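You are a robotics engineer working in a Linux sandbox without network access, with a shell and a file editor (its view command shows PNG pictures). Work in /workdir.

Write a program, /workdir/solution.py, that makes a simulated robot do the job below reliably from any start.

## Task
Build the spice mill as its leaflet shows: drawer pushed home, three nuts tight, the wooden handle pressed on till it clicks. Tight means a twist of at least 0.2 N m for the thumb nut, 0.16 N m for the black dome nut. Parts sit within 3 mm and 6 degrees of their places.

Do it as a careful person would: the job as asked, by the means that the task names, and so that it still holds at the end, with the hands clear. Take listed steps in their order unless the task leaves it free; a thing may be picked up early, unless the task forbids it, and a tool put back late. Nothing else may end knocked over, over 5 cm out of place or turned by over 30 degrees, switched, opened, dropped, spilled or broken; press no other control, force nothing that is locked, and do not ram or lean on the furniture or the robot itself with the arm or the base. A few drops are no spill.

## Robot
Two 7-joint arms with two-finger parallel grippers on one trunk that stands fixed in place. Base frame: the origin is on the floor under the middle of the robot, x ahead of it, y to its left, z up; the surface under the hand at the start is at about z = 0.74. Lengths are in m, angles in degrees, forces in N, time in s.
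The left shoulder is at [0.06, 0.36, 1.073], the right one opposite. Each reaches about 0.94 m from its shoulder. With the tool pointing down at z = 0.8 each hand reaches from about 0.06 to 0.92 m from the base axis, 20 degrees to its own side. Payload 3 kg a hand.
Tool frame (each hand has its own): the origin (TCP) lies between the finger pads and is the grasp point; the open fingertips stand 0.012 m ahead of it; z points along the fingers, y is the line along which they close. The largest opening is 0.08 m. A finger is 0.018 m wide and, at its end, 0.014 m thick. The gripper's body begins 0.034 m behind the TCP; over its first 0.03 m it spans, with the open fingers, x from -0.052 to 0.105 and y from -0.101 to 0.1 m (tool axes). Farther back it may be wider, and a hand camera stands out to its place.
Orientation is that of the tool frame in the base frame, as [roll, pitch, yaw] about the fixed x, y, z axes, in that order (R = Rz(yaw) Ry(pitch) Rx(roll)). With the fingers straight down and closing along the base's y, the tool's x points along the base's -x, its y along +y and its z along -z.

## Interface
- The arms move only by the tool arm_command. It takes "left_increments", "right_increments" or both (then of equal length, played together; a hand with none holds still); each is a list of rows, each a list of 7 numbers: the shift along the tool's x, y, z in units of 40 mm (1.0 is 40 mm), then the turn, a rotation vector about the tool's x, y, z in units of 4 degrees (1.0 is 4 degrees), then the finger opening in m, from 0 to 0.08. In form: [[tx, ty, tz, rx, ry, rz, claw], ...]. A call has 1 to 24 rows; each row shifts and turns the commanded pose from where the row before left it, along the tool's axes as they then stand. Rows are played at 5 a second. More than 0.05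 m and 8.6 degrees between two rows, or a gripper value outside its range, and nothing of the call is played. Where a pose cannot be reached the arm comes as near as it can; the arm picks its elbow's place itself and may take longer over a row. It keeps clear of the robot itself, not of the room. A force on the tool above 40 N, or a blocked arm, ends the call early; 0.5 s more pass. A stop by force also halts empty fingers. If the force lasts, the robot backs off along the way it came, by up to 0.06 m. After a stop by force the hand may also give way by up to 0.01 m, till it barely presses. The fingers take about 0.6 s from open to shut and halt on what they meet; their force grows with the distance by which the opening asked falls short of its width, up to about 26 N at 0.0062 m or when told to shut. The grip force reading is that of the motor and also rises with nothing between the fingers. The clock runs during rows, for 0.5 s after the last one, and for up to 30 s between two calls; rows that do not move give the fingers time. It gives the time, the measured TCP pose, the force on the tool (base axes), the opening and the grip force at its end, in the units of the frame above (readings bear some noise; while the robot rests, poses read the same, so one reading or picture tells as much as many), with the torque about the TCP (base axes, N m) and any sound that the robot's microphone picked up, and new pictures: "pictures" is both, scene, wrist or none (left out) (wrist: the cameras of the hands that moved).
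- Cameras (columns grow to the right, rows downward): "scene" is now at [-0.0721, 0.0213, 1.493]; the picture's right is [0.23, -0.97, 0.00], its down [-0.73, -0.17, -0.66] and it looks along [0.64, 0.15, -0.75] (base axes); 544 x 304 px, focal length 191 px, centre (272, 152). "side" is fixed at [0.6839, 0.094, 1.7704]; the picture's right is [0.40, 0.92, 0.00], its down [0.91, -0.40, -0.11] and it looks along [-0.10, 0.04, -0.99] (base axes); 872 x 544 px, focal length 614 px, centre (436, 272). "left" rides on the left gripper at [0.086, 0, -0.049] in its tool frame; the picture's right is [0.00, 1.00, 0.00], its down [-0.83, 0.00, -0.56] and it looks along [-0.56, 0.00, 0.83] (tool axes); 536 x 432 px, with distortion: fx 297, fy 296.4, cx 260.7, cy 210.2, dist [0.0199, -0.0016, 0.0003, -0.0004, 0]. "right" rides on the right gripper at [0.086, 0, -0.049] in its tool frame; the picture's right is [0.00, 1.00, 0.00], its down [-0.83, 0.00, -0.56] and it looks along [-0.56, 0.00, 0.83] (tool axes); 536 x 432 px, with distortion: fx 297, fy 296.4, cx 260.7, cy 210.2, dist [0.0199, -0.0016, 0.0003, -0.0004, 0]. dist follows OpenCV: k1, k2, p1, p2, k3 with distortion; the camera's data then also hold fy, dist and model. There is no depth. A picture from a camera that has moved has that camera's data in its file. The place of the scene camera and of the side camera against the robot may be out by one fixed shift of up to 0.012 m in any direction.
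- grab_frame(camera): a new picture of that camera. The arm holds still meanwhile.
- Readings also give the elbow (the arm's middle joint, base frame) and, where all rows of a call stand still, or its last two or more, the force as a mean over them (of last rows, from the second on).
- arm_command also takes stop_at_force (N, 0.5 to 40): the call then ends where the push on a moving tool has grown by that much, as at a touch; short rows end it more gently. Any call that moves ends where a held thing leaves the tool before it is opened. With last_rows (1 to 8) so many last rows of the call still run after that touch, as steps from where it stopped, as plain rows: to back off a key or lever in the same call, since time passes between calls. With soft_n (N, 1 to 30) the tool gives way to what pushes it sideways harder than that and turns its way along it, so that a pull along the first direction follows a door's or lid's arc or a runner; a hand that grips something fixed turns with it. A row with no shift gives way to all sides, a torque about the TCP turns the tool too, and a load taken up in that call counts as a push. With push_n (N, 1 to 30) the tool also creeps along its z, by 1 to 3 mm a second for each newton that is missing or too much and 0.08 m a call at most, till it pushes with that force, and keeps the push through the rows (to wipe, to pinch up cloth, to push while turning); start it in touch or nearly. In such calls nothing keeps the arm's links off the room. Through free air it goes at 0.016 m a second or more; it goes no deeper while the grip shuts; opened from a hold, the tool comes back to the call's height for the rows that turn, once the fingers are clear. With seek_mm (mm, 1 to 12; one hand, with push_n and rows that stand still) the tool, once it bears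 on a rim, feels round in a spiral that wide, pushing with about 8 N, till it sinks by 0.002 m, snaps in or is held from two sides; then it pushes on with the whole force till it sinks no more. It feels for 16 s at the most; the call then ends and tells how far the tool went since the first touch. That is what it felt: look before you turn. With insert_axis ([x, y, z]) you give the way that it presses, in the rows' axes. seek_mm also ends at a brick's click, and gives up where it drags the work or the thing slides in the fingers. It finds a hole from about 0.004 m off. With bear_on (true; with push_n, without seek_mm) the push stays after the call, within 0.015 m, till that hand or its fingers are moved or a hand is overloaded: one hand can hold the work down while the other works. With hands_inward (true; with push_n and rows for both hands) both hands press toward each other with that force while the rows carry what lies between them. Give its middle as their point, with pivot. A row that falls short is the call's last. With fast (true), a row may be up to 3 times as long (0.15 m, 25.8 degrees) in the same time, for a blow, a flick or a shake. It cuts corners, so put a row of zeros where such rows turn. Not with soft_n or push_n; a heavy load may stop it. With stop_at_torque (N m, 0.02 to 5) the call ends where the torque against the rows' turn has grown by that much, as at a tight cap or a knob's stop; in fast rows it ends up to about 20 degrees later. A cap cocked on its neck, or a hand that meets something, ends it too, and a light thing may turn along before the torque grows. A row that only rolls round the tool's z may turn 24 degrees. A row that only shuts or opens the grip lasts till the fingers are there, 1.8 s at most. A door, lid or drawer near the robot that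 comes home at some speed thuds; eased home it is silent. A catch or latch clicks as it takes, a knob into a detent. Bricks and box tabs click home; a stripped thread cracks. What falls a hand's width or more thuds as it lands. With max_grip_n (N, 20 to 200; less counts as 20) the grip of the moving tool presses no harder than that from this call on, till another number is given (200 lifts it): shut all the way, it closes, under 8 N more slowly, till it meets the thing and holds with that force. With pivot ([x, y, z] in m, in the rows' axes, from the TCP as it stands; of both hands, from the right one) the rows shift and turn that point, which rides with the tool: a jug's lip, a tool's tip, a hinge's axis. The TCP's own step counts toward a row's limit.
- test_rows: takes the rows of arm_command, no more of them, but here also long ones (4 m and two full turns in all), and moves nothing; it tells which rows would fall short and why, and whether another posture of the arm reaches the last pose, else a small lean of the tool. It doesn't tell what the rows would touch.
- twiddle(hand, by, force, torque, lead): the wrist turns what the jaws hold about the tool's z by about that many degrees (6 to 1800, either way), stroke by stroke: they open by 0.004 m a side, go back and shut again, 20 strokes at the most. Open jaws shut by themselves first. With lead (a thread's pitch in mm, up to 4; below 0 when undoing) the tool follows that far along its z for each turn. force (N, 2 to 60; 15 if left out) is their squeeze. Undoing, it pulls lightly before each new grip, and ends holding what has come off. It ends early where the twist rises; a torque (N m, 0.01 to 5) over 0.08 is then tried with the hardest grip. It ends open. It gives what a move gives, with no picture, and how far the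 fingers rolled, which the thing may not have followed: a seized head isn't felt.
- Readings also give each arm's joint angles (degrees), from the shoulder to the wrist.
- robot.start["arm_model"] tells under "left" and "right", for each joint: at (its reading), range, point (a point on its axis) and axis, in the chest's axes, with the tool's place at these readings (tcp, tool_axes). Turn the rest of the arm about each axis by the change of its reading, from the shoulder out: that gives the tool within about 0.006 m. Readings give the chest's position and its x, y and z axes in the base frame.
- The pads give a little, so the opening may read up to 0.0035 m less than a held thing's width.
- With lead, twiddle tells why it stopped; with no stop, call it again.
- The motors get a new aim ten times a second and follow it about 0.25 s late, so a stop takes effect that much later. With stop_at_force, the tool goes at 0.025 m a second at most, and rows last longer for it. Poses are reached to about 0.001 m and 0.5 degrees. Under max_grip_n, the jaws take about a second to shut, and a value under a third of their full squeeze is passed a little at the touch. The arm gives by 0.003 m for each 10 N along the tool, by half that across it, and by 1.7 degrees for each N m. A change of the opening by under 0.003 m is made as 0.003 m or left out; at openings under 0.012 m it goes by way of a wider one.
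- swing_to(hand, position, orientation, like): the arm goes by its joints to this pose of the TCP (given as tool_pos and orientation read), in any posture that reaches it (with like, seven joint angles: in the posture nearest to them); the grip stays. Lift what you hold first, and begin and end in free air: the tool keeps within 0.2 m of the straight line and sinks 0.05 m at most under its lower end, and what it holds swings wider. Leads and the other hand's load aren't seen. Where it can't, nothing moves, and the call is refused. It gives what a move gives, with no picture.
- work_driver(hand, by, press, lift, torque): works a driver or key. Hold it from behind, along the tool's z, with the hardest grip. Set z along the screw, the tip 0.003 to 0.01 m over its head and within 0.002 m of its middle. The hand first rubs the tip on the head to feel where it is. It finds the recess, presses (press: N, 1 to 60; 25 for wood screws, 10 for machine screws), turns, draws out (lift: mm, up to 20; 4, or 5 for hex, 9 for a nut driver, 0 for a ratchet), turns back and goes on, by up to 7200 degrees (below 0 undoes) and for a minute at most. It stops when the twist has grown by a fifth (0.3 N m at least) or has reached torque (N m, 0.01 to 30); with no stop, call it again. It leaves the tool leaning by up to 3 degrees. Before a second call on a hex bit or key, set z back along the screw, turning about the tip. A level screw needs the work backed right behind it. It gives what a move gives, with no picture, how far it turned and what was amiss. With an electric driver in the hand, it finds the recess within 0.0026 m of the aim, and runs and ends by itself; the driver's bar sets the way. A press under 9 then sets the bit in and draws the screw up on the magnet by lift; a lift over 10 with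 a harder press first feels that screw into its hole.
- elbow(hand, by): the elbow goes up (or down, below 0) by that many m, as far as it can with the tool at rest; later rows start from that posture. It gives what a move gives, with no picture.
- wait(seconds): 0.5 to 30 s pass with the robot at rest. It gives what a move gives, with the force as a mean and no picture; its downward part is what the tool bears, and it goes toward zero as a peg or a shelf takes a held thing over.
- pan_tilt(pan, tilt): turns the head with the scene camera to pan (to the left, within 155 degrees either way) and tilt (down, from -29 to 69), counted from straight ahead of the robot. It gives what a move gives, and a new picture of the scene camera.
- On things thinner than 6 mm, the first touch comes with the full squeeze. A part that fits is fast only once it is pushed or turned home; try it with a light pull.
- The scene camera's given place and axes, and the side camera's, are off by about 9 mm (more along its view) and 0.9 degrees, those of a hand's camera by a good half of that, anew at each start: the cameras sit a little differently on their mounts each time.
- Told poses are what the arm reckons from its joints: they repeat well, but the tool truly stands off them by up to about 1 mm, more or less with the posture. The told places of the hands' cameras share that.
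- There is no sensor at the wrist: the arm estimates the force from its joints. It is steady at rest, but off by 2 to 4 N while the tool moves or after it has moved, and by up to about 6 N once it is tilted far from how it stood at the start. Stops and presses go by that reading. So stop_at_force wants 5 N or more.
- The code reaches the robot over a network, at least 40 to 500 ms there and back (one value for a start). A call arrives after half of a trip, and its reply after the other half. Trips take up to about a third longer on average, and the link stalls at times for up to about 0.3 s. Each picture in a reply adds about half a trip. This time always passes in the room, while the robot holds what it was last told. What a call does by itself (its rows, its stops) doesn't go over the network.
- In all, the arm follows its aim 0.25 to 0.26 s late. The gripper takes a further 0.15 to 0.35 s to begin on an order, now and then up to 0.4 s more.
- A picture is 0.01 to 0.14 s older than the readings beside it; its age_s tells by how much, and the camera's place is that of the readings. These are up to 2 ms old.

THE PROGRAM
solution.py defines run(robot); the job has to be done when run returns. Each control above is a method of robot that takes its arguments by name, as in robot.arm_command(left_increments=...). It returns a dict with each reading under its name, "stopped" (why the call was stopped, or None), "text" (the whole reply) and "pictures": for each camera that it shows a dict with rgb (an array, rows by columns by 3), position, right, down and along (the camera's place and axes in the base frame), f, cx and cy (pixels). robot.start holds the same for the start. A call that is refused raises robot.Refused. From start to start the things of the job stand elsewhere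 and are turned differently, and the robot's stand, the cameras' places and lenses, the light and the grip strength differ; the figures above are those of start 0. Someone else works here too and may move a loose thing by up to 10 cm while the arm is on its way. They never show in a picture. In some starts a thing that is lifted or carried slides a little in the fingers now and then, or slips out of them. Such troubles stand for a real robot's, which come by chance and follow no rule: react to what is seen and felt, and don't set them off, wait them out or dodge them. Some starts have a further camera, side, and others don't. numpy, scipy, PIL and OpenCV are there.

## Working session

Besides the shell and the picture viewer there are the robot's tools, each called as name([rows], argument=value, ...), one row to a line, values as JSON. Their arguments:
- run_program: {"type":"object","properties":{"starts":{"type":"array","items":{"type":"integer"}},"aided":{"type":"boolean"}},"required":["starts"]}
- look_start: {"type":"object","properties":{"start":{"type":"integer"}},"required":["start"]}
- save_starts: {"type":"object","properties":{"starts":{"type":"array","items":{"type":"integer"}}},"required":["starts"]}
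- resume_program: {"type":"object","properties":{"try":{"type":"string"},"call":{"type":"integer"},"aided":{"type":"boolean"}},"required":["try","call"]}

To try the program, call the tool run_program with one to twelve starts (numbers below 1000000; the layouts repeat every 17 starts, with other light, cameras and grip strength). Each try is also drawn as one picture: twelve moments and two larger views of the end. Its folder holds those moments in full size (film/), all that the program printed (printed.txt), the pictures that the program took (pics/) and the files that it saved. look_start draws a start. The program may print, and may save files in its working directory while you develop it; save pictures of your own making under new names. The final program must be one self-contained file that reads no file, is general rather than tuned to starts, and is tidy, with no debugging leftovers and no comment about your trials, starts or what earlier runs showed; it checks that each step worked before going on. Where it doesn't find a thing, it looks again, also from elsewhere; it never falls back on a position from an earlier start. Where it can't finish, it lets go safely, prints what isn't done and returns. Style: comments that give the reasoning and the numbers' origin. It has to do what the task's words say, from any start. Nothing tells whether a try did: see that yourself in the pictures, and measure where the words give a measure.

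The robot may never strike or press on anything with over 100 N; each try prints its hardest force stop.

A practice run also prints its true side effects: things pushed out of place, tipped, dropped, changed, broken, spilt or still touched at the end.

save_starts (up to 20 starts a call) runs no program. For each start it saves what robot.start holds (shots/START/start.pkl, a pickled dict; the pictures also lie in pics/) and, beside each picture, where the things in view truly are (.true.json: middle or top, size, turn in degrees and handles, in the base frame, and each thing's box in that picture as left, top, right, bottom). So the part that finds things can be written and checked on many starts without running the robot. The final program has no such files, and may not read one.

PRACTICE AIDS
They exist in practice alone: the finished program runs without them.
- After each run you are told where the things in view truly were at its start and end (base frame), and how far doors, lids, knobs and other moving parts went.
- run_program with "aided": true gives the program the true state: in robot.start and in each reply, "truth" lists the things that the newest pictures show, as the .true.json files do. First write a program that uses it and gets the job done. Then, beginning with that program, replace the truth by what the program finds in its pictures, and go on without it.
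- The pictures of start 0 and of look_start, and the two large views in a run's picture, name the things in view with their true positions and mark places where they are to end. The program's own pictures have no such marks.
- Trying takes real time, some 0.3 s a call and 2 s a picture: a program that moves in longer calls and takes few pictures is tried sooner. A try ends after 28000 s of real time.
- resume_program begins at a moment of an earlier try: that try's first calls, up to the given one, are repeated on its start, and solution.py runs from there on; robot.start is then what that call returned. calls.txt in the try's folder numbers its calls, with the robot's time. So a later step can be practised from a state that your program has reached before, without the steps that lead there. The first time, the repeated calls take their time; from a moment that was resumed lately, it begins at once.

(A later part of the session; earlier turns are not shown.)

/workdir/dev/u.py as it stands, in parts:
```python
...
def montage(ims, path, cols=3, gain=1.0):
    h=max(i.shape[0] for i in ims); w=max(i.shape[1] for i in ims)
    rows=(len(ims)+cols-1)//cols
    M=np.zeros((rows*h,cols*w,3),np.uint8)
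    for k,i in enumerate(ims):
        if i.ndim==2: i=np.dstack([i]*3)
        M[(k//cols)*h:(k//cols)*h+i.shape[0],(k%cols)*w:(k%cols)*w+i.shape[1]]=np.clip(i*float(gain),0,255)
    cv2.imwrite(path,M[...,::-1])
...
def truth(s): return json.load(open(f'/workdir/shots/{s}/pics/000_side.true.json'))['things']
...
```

run_program(starts=[2], aided=true)

```text
start 2: the program ran to its end; ended at 42 s after 35 calls; force stops 0; side effects: none; picture: runs/020_start2/film.png
truly, at the start (base frame, m): mill case middle [0.48, 0.229, 0.802], turned -69.0 degrees; mill drawer middle [0.401, 0.021, 0.758], turned 156.0 degrees; grinding ring middle [0.664, 0.179, 0.751], turned -7.0 degrees; mill spindle middle [0.555, 0.477, 0.792], turned -56.0 degrees; copper hopper middle [0.84, 0.546, 0.76], turned -19.0 degrees; bridge bar middle [0.651, -0.005, 0.758], turned -104.0 degrees; nylon washer middle [0.77, -0.003, 0.756], turned -104.0 degrees; steel collar middle [0.737, 0.497, 0.748], turned 134.0 degrees; red crank middle [0.731, -0.083, 0.761], turned -104.0 degrees; thumb nut middle [0.669, 0.495, 0.747], turned -137.0 degrees; thumb nut middle [0.598, 0.162, 0.747], turned 46.0 degrees; black dome nut middle [0.899, 0.429, 0.751], turned -152.0 degrees; wooden crank handle middle [0.651, 0.245, 0.753], turned -162.0 degrees; mill parts rest middle [0.704, -0.018, 0.747], turned -104.0 degrees; spindle holder middle [0.596, 0.443, 0.749], turned -103.0 degrees; brass post middle [0.55, -0.219, 0.787], turned -90.0 degrees
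truly, at the end (base frame, m): mill case middle [0.48, 0.229, 0.802], turned -69.0 degrees; mill drawer middle [0.401, 0.021, 0.758], turned 156.0 degrees; grinding ring middle [0.664, 0.179, 0.751], turned -7.0 degrees; mill spindle middle [0.555, 0.477, 0.792], turned -56.0 degrees; copper hopper middle [0.84, 0.546, 0.76], turned -19.0 degrees; bridge bar middle [0.651, -0.005, 0.758], turned -104.0 degrees; nylon washer middle [0.77, -0.003, 0.756], turned -104.0 degrees; steel collar middle [0.737, 0.497, 0.748], turned 134.0 degrees; red crank middle [0.731, -0.083, 0.761], turned -104.0 degrees; thumb nut middle [0.669, 0.495, 0.747], turned -137.0 degrees; thumb nut middle [0.598, 0.162, 0.747], turned 46.0 degrees; black dome nut middle [0.899, 0.429, 0.751], turned -152.0 degrees; wooden crank handle middle [0.651, 0.245, 0.753], turned -162.0 degrees; brass post middle [0.55, -0.351, 0.787], turned -90.0 degrees; brass post middle [0.55, -0.307, 0.787], turned -90.0 degrees
```

```bash
cd /workdir; ls runs/020_start2 runs/020_start2/pics; cat runs/020_start2/calls.txt | head -10; cat runs/020_start2/pics/*002*left*.json | head -60; cd dev; python -c "
from u import *
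import glob
f=sorted(glob.glob('../runs/020_start2/pics/*.png')); print(f)
montage([cv2.resize(cv2.imread(x)[...,::-1],None,fx=.75,fy=.75,interpolation=cv2.INTER_AREA) for x in f if 'left' in x or 'right' in x],'../pics/a.png',4)"
```

```text
runs/020_start2:
calls.txt
film
film.png
pics
printed.txt
solution.py

runs/020_start2/pics:
000_left.json
000_left.png
000_right.json
000_right.png
000_scene.json
000_scene.png
000_side.json
000_side.png
003_left.json
003_left.png
006_left.json
006_left.png
008_left.json
008_left.png
010_left.json
010_left.png
013_left.json
013_left.png
015_left.json
015_left.png
017_left.json
017_left.png
020_left.json
020_left.png
024_right.json
024_right.png
026_right.json
026_right.png
028_right.json
028_right.png
031_right.json
031_right.png
033_right.json
033_right.png
035_right.json
035_right.png
038_right.json
038_right.png
040_right.json
040_right.png
1 3.3 s swing_to
2 4.8 s swing_to
3 4.9 s grab_frame
4 6.5 s swing_to
5 6.7 s grab_frame
6 8.4 s swing_to
7 8.6 s grab_frame
8 10.3 s swing_to
9 10.5 s grab_frame
10 12.2 s swing_to
['../runs/020_start2/pics/000_left.png', '../runs/020_start2/pics/000_right.png', '../runs/020_start2/pics/000_scene.png', '../runs/020_start2/pics/000_side.png', '../runs/020_start2/pics/003_left.png', '../runs/020_start2/pics/006_left.png', '../runs/020_start2/pics/008_left.png', '../runs/020_start2/pics/010_left.png', '../runs/020_start2/pics/013_left.png', '../runs/020_start2/pics/015_left.png', '../runs/020_start2/pics/017_left.png', '../runs/020_start2/pics/020_left.png', '../runs/020_start2/pics/024_right.png', '../runs/020_start2/pics/026_right.png', '../runs/020_start2/pics/028_right.png', '../runs/020_start2/pics/031_right.png', '../runs/020_start2/pics/033_right.png', '../runs/020_start2/pics/035_right.png',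 '../runs/020_start2/pics/038_right.png', '../runs/020_start2/pics/040_right.png']cat: 'runs/020_start2/pics/*002*left*.json': No such file or directory
```

View /workdir/pics/a.png

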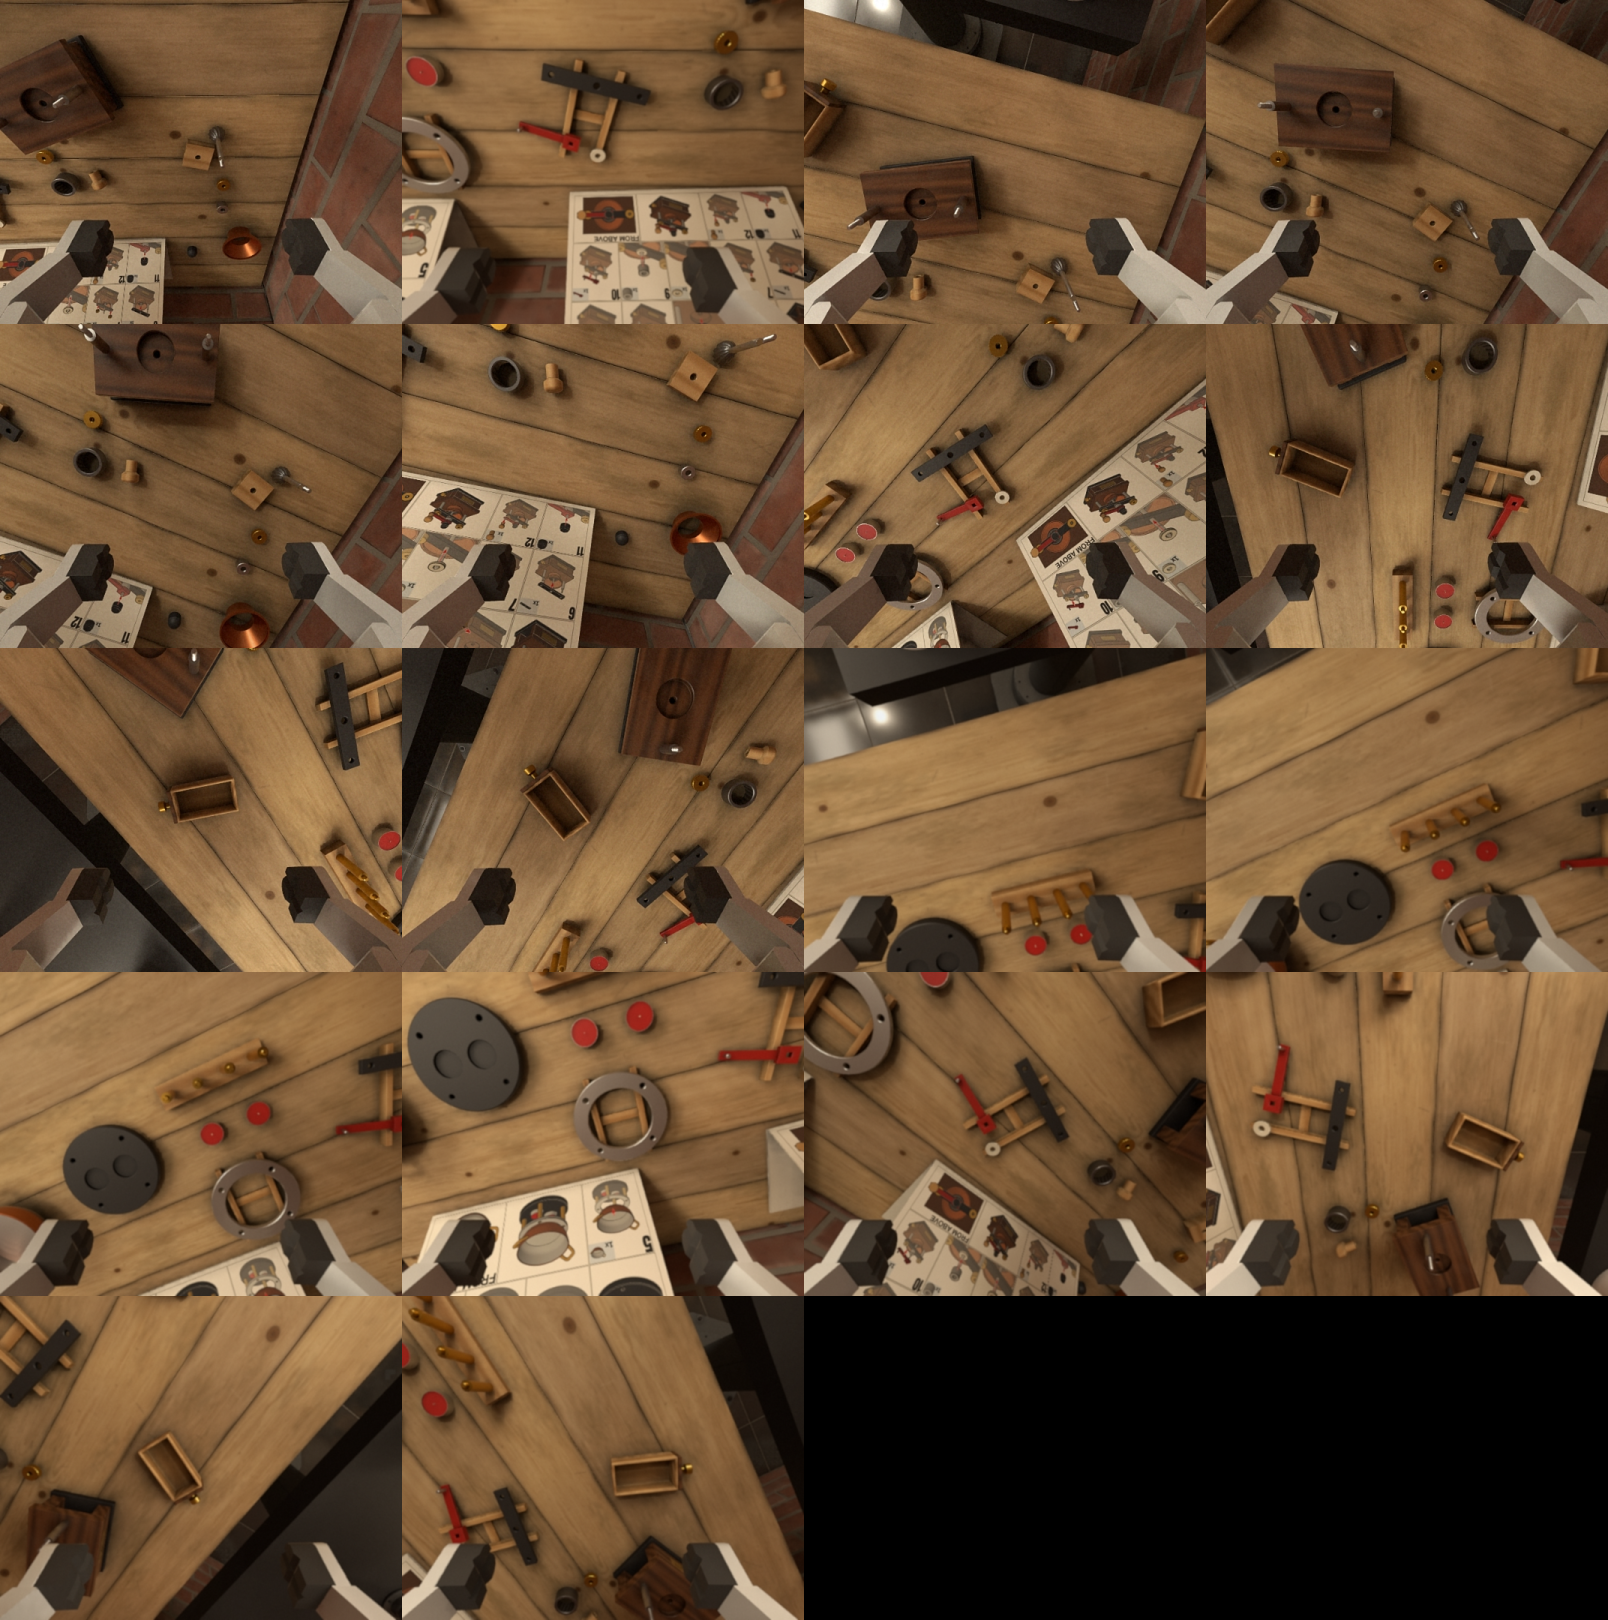

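run_program(starts=[0,3,7,9,10,11,14,15,16], aided=true)

```text
start 0: the program ran to its end; ended at 44 s after 35 calls; force stops 0; side effects: none; picture: runs/021_start0/film.png
truly, at the start (base frame, m): mill case middle [0.585, 0.084, 0.802], turned -80.0 degrees; mill drawer middle [0.514, -0.1, 0.758], turned 93.0 degrees; grinding ring middle [0.689, 0.303, 0.751], turned -73.0 degrees; mill spindle middle [0.728, 0.156, 0.792], turned 79.0 degrees; copper hopper middle [0.43, 0.184, 0.76], turned 43.0 degrees; bridge bar middle [0.641, -0.142, 0.758], turned -91.0 degrees; nylon washer middle [0.757, -0.115, 0.756], turned -91.0 degrees; steel collar middle [0.751, 0.425, 0.748], turned -64.0 degrees; red crank middle [0.777, -0.14, 0.762], turned -122.0 degrees; thumb nut middle [0.577, 0.236, 0.747], turned 72.0 degrees; thumb nut middle [0.47, 0.429, 0.747], turned -26.0 degrees; black dome nut middle [0.659, 0.378, 0.751], turned -41.0 degrees; wooden crank handle middle [0.717, 0.056, 0.753], turned 128.0 degrees; brass post middle [0.5, -0.319, 0.787], turned -90.0 degrees; mill parts rest middle [0.696, -0.143, 0.747], turned -91.0 degrees; spindle holder middle [0.505, 0.35, 0.749], turned -90.0 degrees
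truly, at the end (base frame, m): mill case middle [0.585, 0.084, 0.802], turned -80.0 degrees; mill drawer middle [0.514, -0.1, 0.758], turned 93.0 degrees; grinding ring middle [0.689, 0.303, 0.751], turned -73.0 degrees; mill spindle middle [0.728, 0.156, 0.792], turned 79.0 degrees; copper hopper middle [0.43, 0.184, 0.76], turned 43.0 degrees; bridge bar middle [0.641, -0.142, 0.758], turned -91.0 degrees; nylon washer middle [0.757, -0.115, 0.756], turned -91.0 degrees; steel collar middle [0.751, 0.425, 0.748], turned -64.0 degrees; red crank middle [0.777, -0.14, 0.762], turned -122.0 degrees; thumb nut middle [0.577, 0.236, 0.747], turned 72.0 degrees; thumb nut middle [0.47, 0.429, 0.747], turned -26.0 degrees; black dome nut middle [0.659, 0.378, 0.751], turned -41.0 degrees; wooden crank handle middle [0.717, 0.056, 0.753], turned 128.0 degrees; brass post middle [0.5, -0.363, 0.787], turned -90.0 degrees; brass post middle [0.5, -0.319, 0.787], turned -90.0 degrees; brass post middle [0.5, -0.407, 0.787], turned -90.0 degrees

start 3: the program ran to its end; ended at 43 s after 35 calls; force stops 0; side effects: none; picture: runs/021_start3/film.png
truly, at the start (base frame, m): mill case middle [0.545, 0.148, 0.802], turned -87.0 degrees; mill drawer middle [0.483, -0.016, 0.758], turned 4.0 degrees; grinding ring middle [0.388, 0.197, 0.751], turned 104.0 degrees; mill spindle middle [0.757, 0.48, 0.792], turned 52.0 degrees; copper hopper middle [0.699, 0.243, 0.76], turned 7.0 degrees; bridge bar middle [0.662, -0.03, 0.758], turned -87.0 degrees; nylon washer middle [0.775, 0.006, 0.756], turned -87.0 degrees; steel collar middle [0.394, 0.372, 0.748], turned 117.0 degrees; red crank middle [0.782, -0.085, 0.755], turned -148.0 degrees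; thumb nut middle [0.648, 0.41, 0.747], turned -140.0 degrees; thumb nut middle [0.792, 0.489, 0.747], turned 144.0 degrees; black dome nut middle [0.748, 0.37, 0.751], turned 72.0 degrees; wooden crank handle middle [0.593, 0.336, 0.753], turned -51.0 degrees; spindle holder middle [0.505, 0.45, 0.749], turned -90.0 degrees; brass post middle [0.5, -0.219, 0.787], turned -90.0 degrees; mill parts rest middle [0.717, -0.027, 0.747], turned -87.0 degrees
truly, at the end (base frame, m): mill case middle [0.545, 0.148, 0.802], turned -87.0 degrees; mill drawer middle [0.483, -0.016, 0.758], turned 4.0 degrees; grinding ring middle [0.388, 0.197, 0.751], turned 104.0 degrees; mill spindle middle [0.757, 0.48, 0.792], turned 52.0 degrees; copper hopper middle [0.699, 0.243, 0.76], turned 7.0 degrees; bridge bar middle [0.662, -0.03, 0.758], turned -87.0 degrees; nylon washer middle [0.775, 0.006, 0.756], turned -87.0 degrees; steel collar middle [0.394, 0.372, 0.748], turned 117.0 degrees; red crank middle [0.782, -0.085, 0.755], turned -148.0 degrees; thumb nut middle [0.648, 0.41, 0.747], turned -140.0 degrees; thumb nut middle [0.792, 0.489, 0.747], turned 144.0 degrees; black dome nut middle [0.748, 0.37, 0.751], turned 72.0 degrees; wooden crank handle middle [0.593, 0.336, 0.753], turned -51.0 degrees; brass post middle [0.5, -0.351, 0.787], turned -90.0 degrees; brass post middle [0.5, -0.307, 0.787], turned -90.0 degrees; brass post middle [0.5, -0.263, 0.787], turned -90.0 degrees

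start 7: the program ran to its end; ended at 42 s after 35 calls; force stops 0; side effects: none; picture: runs/021_start7/film.png
truly, at the start (base frame, m): mill case middle [0.733, 0.12, 0.802], turned -13.0 degrees; mill drawer middle [0.56, -0.123, 0.758], turned 128.0 degrees; grinding ring middle [0.596, 0.283, 0.751], turned 143.0 degrees; mill spindle middle [0.514, 0.388, 0.792], turned 130.0 degrees; copper hopper middle [0.757, 0.312, 0.76], turned -165.0 degrees; bridge bar middle [0.75, -0.079, 0.758], turned -94.0 degrees; nylon washer middle [0.867, -0.057, 0.756], turned -94.0 degrees; steel collar middle [0.758, 0.5, 0.748], turned 30.0 degrees; red crank middle [0.539, 0.11, 0.751], turned 145.0 degrees; thumb nut middle [0.701, 0.406, 0.747], turned -3.0 degrees; thumb nut middle [0.677, 0.466, 0.747], turned 36.0 degrees; black dome nut middle [0.846, -0.011, 0.751], turned -90.0 degrees; wooden crank handle middle [0.681, 0.002, 0.753], turned 81.0 degrees; spindle holder middle [0.605, 0.4, 0.749], turned -90.0 degrees; brass post middle [0.6, -0.269, 0.787], turned -90.0 degrees; brass post middle [0.6, -0.313, 0.787], turned -90.0 degrees
truly, at the end (base frame, m): mill case middle [0.733, 0.12, 0.802], turned -13.0 degrees; mill drawer middle [0.56, -0.123, 0.758], turned 128.0 degrees; grinding ring middle [0.596, 0.283, 0.751], turned 143.0 degrees; mill spindle middle [0.514, 0.388, 0.792], turned 130.0 degrees; copper hopper middle [0.757, 0.312, 0.76], turned -165.0 degrees; bridge bar middle [0.75, -0.079, 0.758], turned -94.0 degrees; nylon washer middle [0.867, -0.057, 0.756], turned -94.0 degrees; steel collar middle [0.758, 0.5, 0.748], turned 30.0 degrees; red crank middle [0.539, 0.11, 0.751], turned 145.0 degrees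; thumb nut middle [0.701, 0.406, 0.747], turned -3.0 degrees; thumb nut middle [0.677, 0.466, 0.747], turned 36.0 degrees; black dome nut middle [0.846, -0.011, 0.751], turned -90.0 degrees; wooden crank handle middle [0.681, 0.002, 0.753], turned 81.0 degrees

start 9: the program ran to its end; ended at 50 s after 35 calls; force stops 0; side effects: none; picture: runs/021_start9/film.png
truly, at the start (base frame, m): mill case middle [0.617, 0.096, 0.802], turned -115.0 degrees; mill drawer middle [0.493, -0.158, 0.758], turned 73.0 degrees; grinding ring middle [0.398, -0.029, 0.751], turned 75.0 degrees; mill spindle middle [0.785, 0.284, 0.792], turned 130.0 degrees; copper hopper middle [0.618, 0.27, 0.76], turned 79.0 degrees; bridge bar middle [0.676, -0.172, 0.758], turned -62.0 degrees; nylon washer middle [0.763, -0.091, 0.756], turned -62.0 degrees; steel collar middle [0.569, 0.432, 0.748], turned 72.0 degrees; red crank middle [0.769, -0.177, 0.755], turned -153.0 degrees; thumb nut middle [0.72, 0.371, 0.747], turned -34.0 degrees; thumb nut middle [0.802, 0.376, 0.747], turned -161.0 degrees; black dome nut middle [0.439, 0.192, 0.751], turned 148.0 degrees; wooden crank handle middle [0.772, 0.112, 0.753], turned 47.0 degrees; spindle holder middle [0.505, 0.35, 0.749], turned -90.0 degrees; mill parts rest middle [0.724, -0.146, 0.747], turned -62.0 degrees; brass post middle [0.5, -0.319, 0.787], turned -90.0 degrees
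truly, at the end (base frame, m): mill case middle [0.617, 0.096, 0.802], turned -115.0 degrees; mill drawer middle [0.493, -0.158, 0.758], turned 73.0 degrees; grinding ring middle [0.398, -0.029, 0.751], turned 75.0 degrees; mill spindle middle [0.785, 0.284, 0.792], turned 130.0 degrees; copper hopper middle [0.618, 0.27, 0.76], turned 79.0 degrees; bridge bar middle [0.676, -0.172, 0.758], turned -62.0 degrees; nylon washer middle [0.763, -0.091, 0.756], turned -62.0 degrees; steel collar middle [0.569, 0.432, 0.748], turned 72.0 degrees; red crank middle [0.769, -0.177, 0.755], turned -153.0 degrees; thumb nut middle [0.72, 0.371, 0.747], turned -34.0 degrees; thumb nut middle [0.802, 0.376, 0.747], turned -161.0 degrees; black dome nut middle [0.439, 0.192, 0.751], turned 148.0 degrees; wooden crank handle middle [0.772, 0.112, 0.753], turned 47.0 degrees; brass post middle [0.5, -0.363, 0.787], turned -90.0 degrees; brass post middle [0.5, -0.319, 0.787], turned -90.0 degrees; brass post middle [0.5, -0.407, 0.787], turned -90.0 degrees

start 10: the program ran to its end; ended at 39 s after 35 calls; force stops 0; side effects: none; picture: runs/021_start10/film.png
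truly, at the start (base frame, m): mill case middle [0.577, 0.184, 0.802], turned -96.0 degrees; mill drawer middle [0.34, 0.087, 0.758], turned 112.0 degrees; grinding ring middle [0.71, 0.331, 0.751], turned 123.0 degrees; mill spindle middle [0.617, 0.504, 0.792], turned 145.0 degrees; copper hopper middle [0.592, 0.41, 0.76], turned -92.0 degrees; bridge bar middle [0.608, 0.002, 0.758], turned -106.0 degrees; nylon washer middle [0.726, 0.0, 0.756], turned -106.0 degrees; steel collar middle [0.679, 0.463, 0.748], turned -19.0 degrees; red crank middle [0.751, -0.017, 0.762], turned -117.0 degrees; thumb nut middle [0.694, 0.398, 0.747], turned 58.0 degrees; thumb nut middle [0.449, 0.221, 0.747], turned -169.0 degrees; black dome nut middle [0.679, 0.163, 0.751], turned -123.0 degrees; wooden crank handle middle [0.486, 0.336, 0.753], turned -123.0 degrees; spindle holder middle [0.505, 0.45, 0.749], turned -90.0 degrees; mill parts rest middle [0.661, -0.013, 0.747], turned -106.0 degrees; brass post middle [0.5, -0.219, 0.787], turned -90.0 degrees
truly, at the end (base frame, m): mill case middle [0.577, 0.184, 0.802], turned -96.0 degrees; mill drawer middle [0.34, 0.087, 0.758], turned 112.0 degrees; grinding ring middle [0.71, 0.331, 0.751], turned 123.0 degrees; mill spindle middle [0.617, 0.504, 0.792], turned 145.0 degrees; copper hopper middle [0.592, 0.41, 0.76], turned -92.0 degrees; bridge bar middle [0.608, 0.002, 0.758], turned -106.0 degrees; nylon washer middle [0.726, 0.0, 0.756], turned -106.0 degrees; steel collar middle [0.679, 0.463, 0.748], turned -19.0 degrees; red crank middle [0.751, -0.017, 0.762], turned -117.0 degrees; thumb nut middle [0.694, 0.398, 0.747], turned 58.0 degrees; thumb nut middle [0.449, 0.221, 0.747], turned -169.0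 degrees; black dome nut middle [0.679, 0.163, 0.751], turned -123.0 degrees; wooden crank handle middle [0.486, 0.336, 0.753], turned -123.0 degrees; brass post middle [0.5, -0.351, 0.787], turned -90.0 degrees; brass post middle [0.5, -0.307, 0.787], turned -90.0 degrees; brass post middle [0.5, -0.263, 0.787], turned -90.0 degrees

start 11: the program ran to its end; ended at 51 s after 35 calls; force stops 0; side effects: none; picture: runs/021_start11/film.png
truly, at the start (base frame, m): mill case middle [0.554, 0.232, 0.802], turned 20.0 degrees; mill drawer middle [0.518, 0.022, 0.758], turned -179.0 degrees; grinding ring middle [0.34, 0.211, 0.751], turned 80.0 degrees; mill spindle middle [0.534, 0.584, 0.792], turned 10.0 degrees; copper hopper middle [0.688, 0.41, 0.76], turned -73.0 degrees; bridge bar middle [0.648, -0.024, 0.758], turned -90.0 degrees; nylon washer middle [0.763, 0.006, 0.756], turned -90.0 degrees; steel collar middle [0.458, 0.377, 0.748], turned 43.0 degrees; red crank middle [0.717, 0.281, 0.751], turned -68.0 degrees; thumb nut middle [0.547, 0.524, 0.747], turned -165.0 degrees; thumb nut middle [0.834, 0.456, 0.747], turned 14.0 degrees; black dome nut middle [0.692, 0.553, 0.751], turned -170.0 degrees; wooden crank handle middle [0.601, 0.099, 0.753], turned -78.0 degrees; spindle holder middle [0.505, 0.45, 0.749], turned -90.0 degrees; brass post middle [0.5, -0.219, 0.787], turned -90.0 degrees; mill parts rest middle [0.703, -0.024, 0.747], turned -90.0 degrees
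truly, at the end (base frame, m): mill case middle [0.554, 0.232, 0.802], turned 20.0 degrees; mill drawer middle [0.518, 0.022, 0.758], turned -179.0 degrees; grinding ring middle [0.34, 0.211, 0.751], turned 80.0 degrees; mill spindle middle [0.534, 0.584, 0.792], turned 10.0 degrees; copper hopper middle [0.688, 0.41, 0.76], turned -73.0 degrees; bridge bar middle [0.648, -0.024, 0.758], turned -90.0 degrees; nylon washer middle [0.763, 0.006, 0.756], turned -90.0 degrees; steel collar middle [0.458, 0.377, 0.748], turned 43.0 degrees; red crank middle [0.717, 0.281, 0.751], turned -68.0 degrees; thumb nut middle [0.547, 0.524, 0.747], turned -165.0 degrees; thumb nut middle [0.834, 0.456, 0.747], turned 14.0 degrees; black dome nut middle [0.692, 0.553, 0.751], turned -170.0 degrees; wooden crank handle middle [0.601, 0.099, 0.753], turned -78.0 degrees; brass post middle [0.5, -0.351, 0.787], turned -90.0 degrees; brass post middle [0.5, -0.307, 0.787], turned -90.0 degrees; brass post middle [0.5, -0.263, 0.787], turned -90.0 degrees

start 14: the program ran to its end; ended at 37 s after 35 calls; force stops 0; side effects: none; picture: runs/021_start14/film.png
truly, at the start (base frame, m): mill case middle [0.63, 0.177, 0.802], turned 0.0 degrees; mill drawer middle [0.358, -0.016, 0.758], turned 174.0 degrees; grinding ring middle [0.717, 0.477, 0.751], turned -167.0 degrees; mill spindle middle [0.759, 0.163, 0.792], turned -27.0 degrees; copper hopper middle [0.656, 0.305, 0.76], turned -98.0 degrees; bridge bar middle [0.652, -0.143, 0.758], turned -91.0 degrees; nylon washer middle [0.768, -0.116, 0.756], turned -91.0 degrees; steel collar middle [0.642, 0.392, 0.748], turned 167.0 degrees; red crank middle [0.578, 0.024, 0.751], turned -103.0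 degrees; thumb nut middle [0.552, 0.496, 0.747], turned 1.0 degrees; thumb nut middle [0.48, 0.459, 0.747], turned 144.0 degrees; black dome nut middle [0.512, 0.097, 0.751], turned -176.0 degrees; wooden crank handle middle [0.474, -0.093, 0.753], turned -164.0 degrees; brass post middle [0.5, -0.319, 0.787], turned -90.0 degrees; mill parts rest middle [0.707, -0.145, 0.747], turned -91.0 degrees; brass post middle [0.5, -0.363, 0.787], turned -90.0 degrees
truly, at the end (base frame, m): mill case middle [0.63, 0.177, 0.802], turned 0.0 degrees; mill drawer middle [0.358, -0.016, 0.758], turned 174.0 degrees; grinding ring middle [0.717, 0.477, 0.751], turned -167.0 degrees; mill spindle middle [0.759, 0.163, 0.792], turned -27.0 degrees; copper hopper middle [0.656, 0.305, 0.76], turned -98.0 degrees; bridge bar middle [0.652, -0.143, 0.758], turned -91.0 degrees; nylon washer middle [0.768, -0.116, 0.756], turned -91.0 degrees; steel collar middle [0.642, 0.392, 0.748], turned 167.0 degrees; red crank middle [0.578, 0.024, 0.751], turned -103.0 degrees; thumb nut middle [0.552, 0.496, 0.747], turned 1.0 degrees; thumb nut middle [0.48, 0.459, 0.747], turned 144.0 degrees; black dome nut middle [0.512, 0.097, 0.751], turned -176.0 degrees; wooden crank handle middle [0.474, -0.093, 0.753], turned -164.0 degrees; brass post middle [0.5, -0.363, 0.787], turned -90.0 degrees; brass post middle [0.5, -0.319, 0.787], turned -90.0 degrees; brass post middle [0.5, -0.407, 0.787], turned -90.0 degrees

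start 15: the program ran to its end; ended at 41 s after 35 calls; force stops 0; side effects: none; picture: runs/021_start15/film.png
truly, at the start (base frame, m): mill case middle [0.464, 0.091, 0.802], turned -95.0 degrees; mill drawer middle [0.451, -0.132, 0.758], turned -158.0 degrees; grinding ring middle [0.577, 0.301, 0.751], turned 113.0 degrees; mill spindle middle [0.513, 0.43, 0.792], turned -72.0 degrees; copper hopper middle [0.629, 0.167, 0.76], turned 127.0 degrees; bridge bar middle [0.603, -0.08, 0.758], turned -66.0 degrees; nylon washer middle [0.696, -0.006, 0.756], turned -66.0 degrees; steel collar middle [0.428, 0.27, 0.748], turned 100.0 degrees; red crank middle [0.788, 0.021, 0.761], turned -93.0 degrees; thumb nut middle [0.781, 0.06, 0.747], turned 108.0 degrees; thumb nut middle [0.667, 0.455, 0.747], turned 85.0 degrees; black dome nut middle [0.763, 0.388, 0.751], turned -156.0 degrees; wooden crank handle middle [0.764, 0.167, 0.753], turned -34.0 degrees; spindle holder middle [0.505, 0.35, 0.749], turned -90.0 degrees; mill parts rest middle [0.653, -0.058, 0.747], turned -66.0 degrees; brass post middle [0.5, -0.319, 0.787], turned -90.0 degrees
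truly, at the end (base frame, m): mill case middle [0.464, 0.091, 0.802], turned -95.0 degrees; mill drawer middle [0.451, -0.132, 0.758], turned -158.0 degrees; grinding ring middle [0.577, 0.301, 0.751], turned 113.0 degrees; mill spindle middle [0.513, 0.43, 0.792], turned -72.0 degrees; copper hopper middle [0.629, 0.167, 0.76], turned 127.0 degrees; bridge bar middle [0.603, -0.08, 0.758], turned -66.0 degrees; nylon washer middle [0.696, -0.006, 0.756], turned -66.0 degrees; steel collar middle [0.428, 0.27, 0.748], turned 100.0 degrees; red crank middle [0.788, 0.021, 0.761], turned -93.0 degrees; thumb nut middle [0.781, 0.06, 0.747], turned 108.0 degrees; thumb nut middle [0.667, 0.455, 0.747], turned 85.0 degrees; black dome nut middle [0.763, 0.388, 0.751], turned -156.0 degrees; wooden crank handle middle [0.764, 0.167, 0.753], turned -34.0 degrees; brass post middle [0.5, -0.363, 0.787], turned -90.0 degrees; brass post middle [0.5, -0.319, 0.787], turned -90.0 degrees; brass post middle [0.5, -0.407, 0.787], turned -90.0 degrees

start 16: the program ran to its end; ended at 43 s after 35 calls; force stops 0; side effects: none; picture: runs/021_start16/film.png
truly, at the start (base frame, m): mill case middle [0.635, 0.225, 0.802], turned 96.0 degrees; mill drawer middle [0.475, -0.093, 0.758], turned -179.0 degrees; grinding ring middle [0.713, 0.024, 0.751], turned -176.0 degrees; mill spindle middle [0.438, 0.159, 0.792], turned 162.0 degrees; copper hopper middle [0.437, 0.035, 0.76], turned -90.0 degrees; bridge bar middle [0.668, -0.137, 0.758], turned -60.0 degrees; nylon washer middle [0.752, -0.053, 0.756], turned -60.0 degrees; steel collar middle [0.499, 0.153, 0.748], turned -101.0 degrees; red crank middle [0.763, 0.194, 0.766], turned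 76.0 degrees; thumb nut middle [0.75, 0.307, 0.747], turned -142.0 degrees; thumb nut middle [0.76, 0.178, 0.747], turned 108.0 degrees; black dome nut middle [0.668, 0.485, 0.751], turned 40.0 degrees; wooden crank handle middle [0.611, 0.056, 0.753], turned -100.0 degrees; spindle holder middle [0.505, 0.35, 0.749], turned -90.0 degrees; brass post middle [0.5, -0.319, 0.787], turned -90.0 degrees; brass post middle [0.5, -0.363, 0.787], turned -90.0 degrees
truly, at the end (base frame, m): mill case middle [0.635, 0.225, 0.802], turned 96.0 degrees; mill drawer middle [0.475, -0.093, 0.758], turned -179.0 degrees; grinding ring middle [0.713, 0.024, 0.751], turned -176.0 degrees; mill spindle middle [0.438, 0.159, 0.792], turned 162.0 degrees; copper hopper middle [0.437, 0.035, 0.76], turned -90.0 degrees; bridge bar middle [0.668, -0.137, 0.758], turned -60.0 degrees; nylon washer middle [0.752, -0.053, 0.756], turned -60.0 degrees; steel collar middle [0.499, 0.153, 0.748], turned -101.0 degrees; red crank middle [0.763, 0.194, 0.766], turned 76.0 degrees; thumb nut middle [0.75, 0.307, 0.747], turned -142.0 degrees; thumb nut middle [0.76, 0.178, 0.747], turned 108.0 degrees; black dome nut middle [0.668, 0.485, 0.751], turned 40.0 degrees; wooden crank handle middle [0.611, 0.056, 0.753], turned -100.0 degrees; brass post middle [0.5, -0.363, 0.787], turned -90.0 degrees; brass post middle [0.5, -0.319, 0.787], turned -90.0 degrees; brass post middle [0.5, -0.407, 0.787], turned -90.0 degrees
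```

```bash
cd /workdir/dev; cat ../runs/021_start0/pics/003_left.json | tr -d ' \n' | cut -c1-600; echo; python -c "
from u import *
import glob
ims=[]
for r in sorted(glob.glob('../runs/02[01]_*')):
    f=sorted(glob.glob(r+'/pics/*left.png'))[1:]; g=sorted(glob.glob(r+'/pics/*right.png'))[1:]
    ims+=[cv2.resize(cv2.imread(x)[...,::-1],None,fx=.55,fy=.55,interpolation=cv2.INTER_AREA) for x in (f[2],g[5])]
montage(ims,'../pics/a.png',5)
print(json.dumps(truth(0)[8]))"
```

```text
{"position":[0.3398,0.3096,1.1081],"right":[-0.2608,0.9654,0.0024],"down":[0.9553,0.2577,0.1455],"along":[0.1399,0.0402,-0.9893],"f":297.0,"cx":260.7,"cy":210.2,"fy":296.4,"dist":[0.0199,-0.0016,0.0003,-0.0004,0],"model":"radial","age_s":0.021}

{"name": "red crank", "centre": [0.777, -0.14, 0.762], "size": [0.103, 0.024, 0.022], "yaw": -122.0, "tilt": 37, "foot_top_z": [0.74, 0.785], "box": [293, 444, 357, 464]}
```

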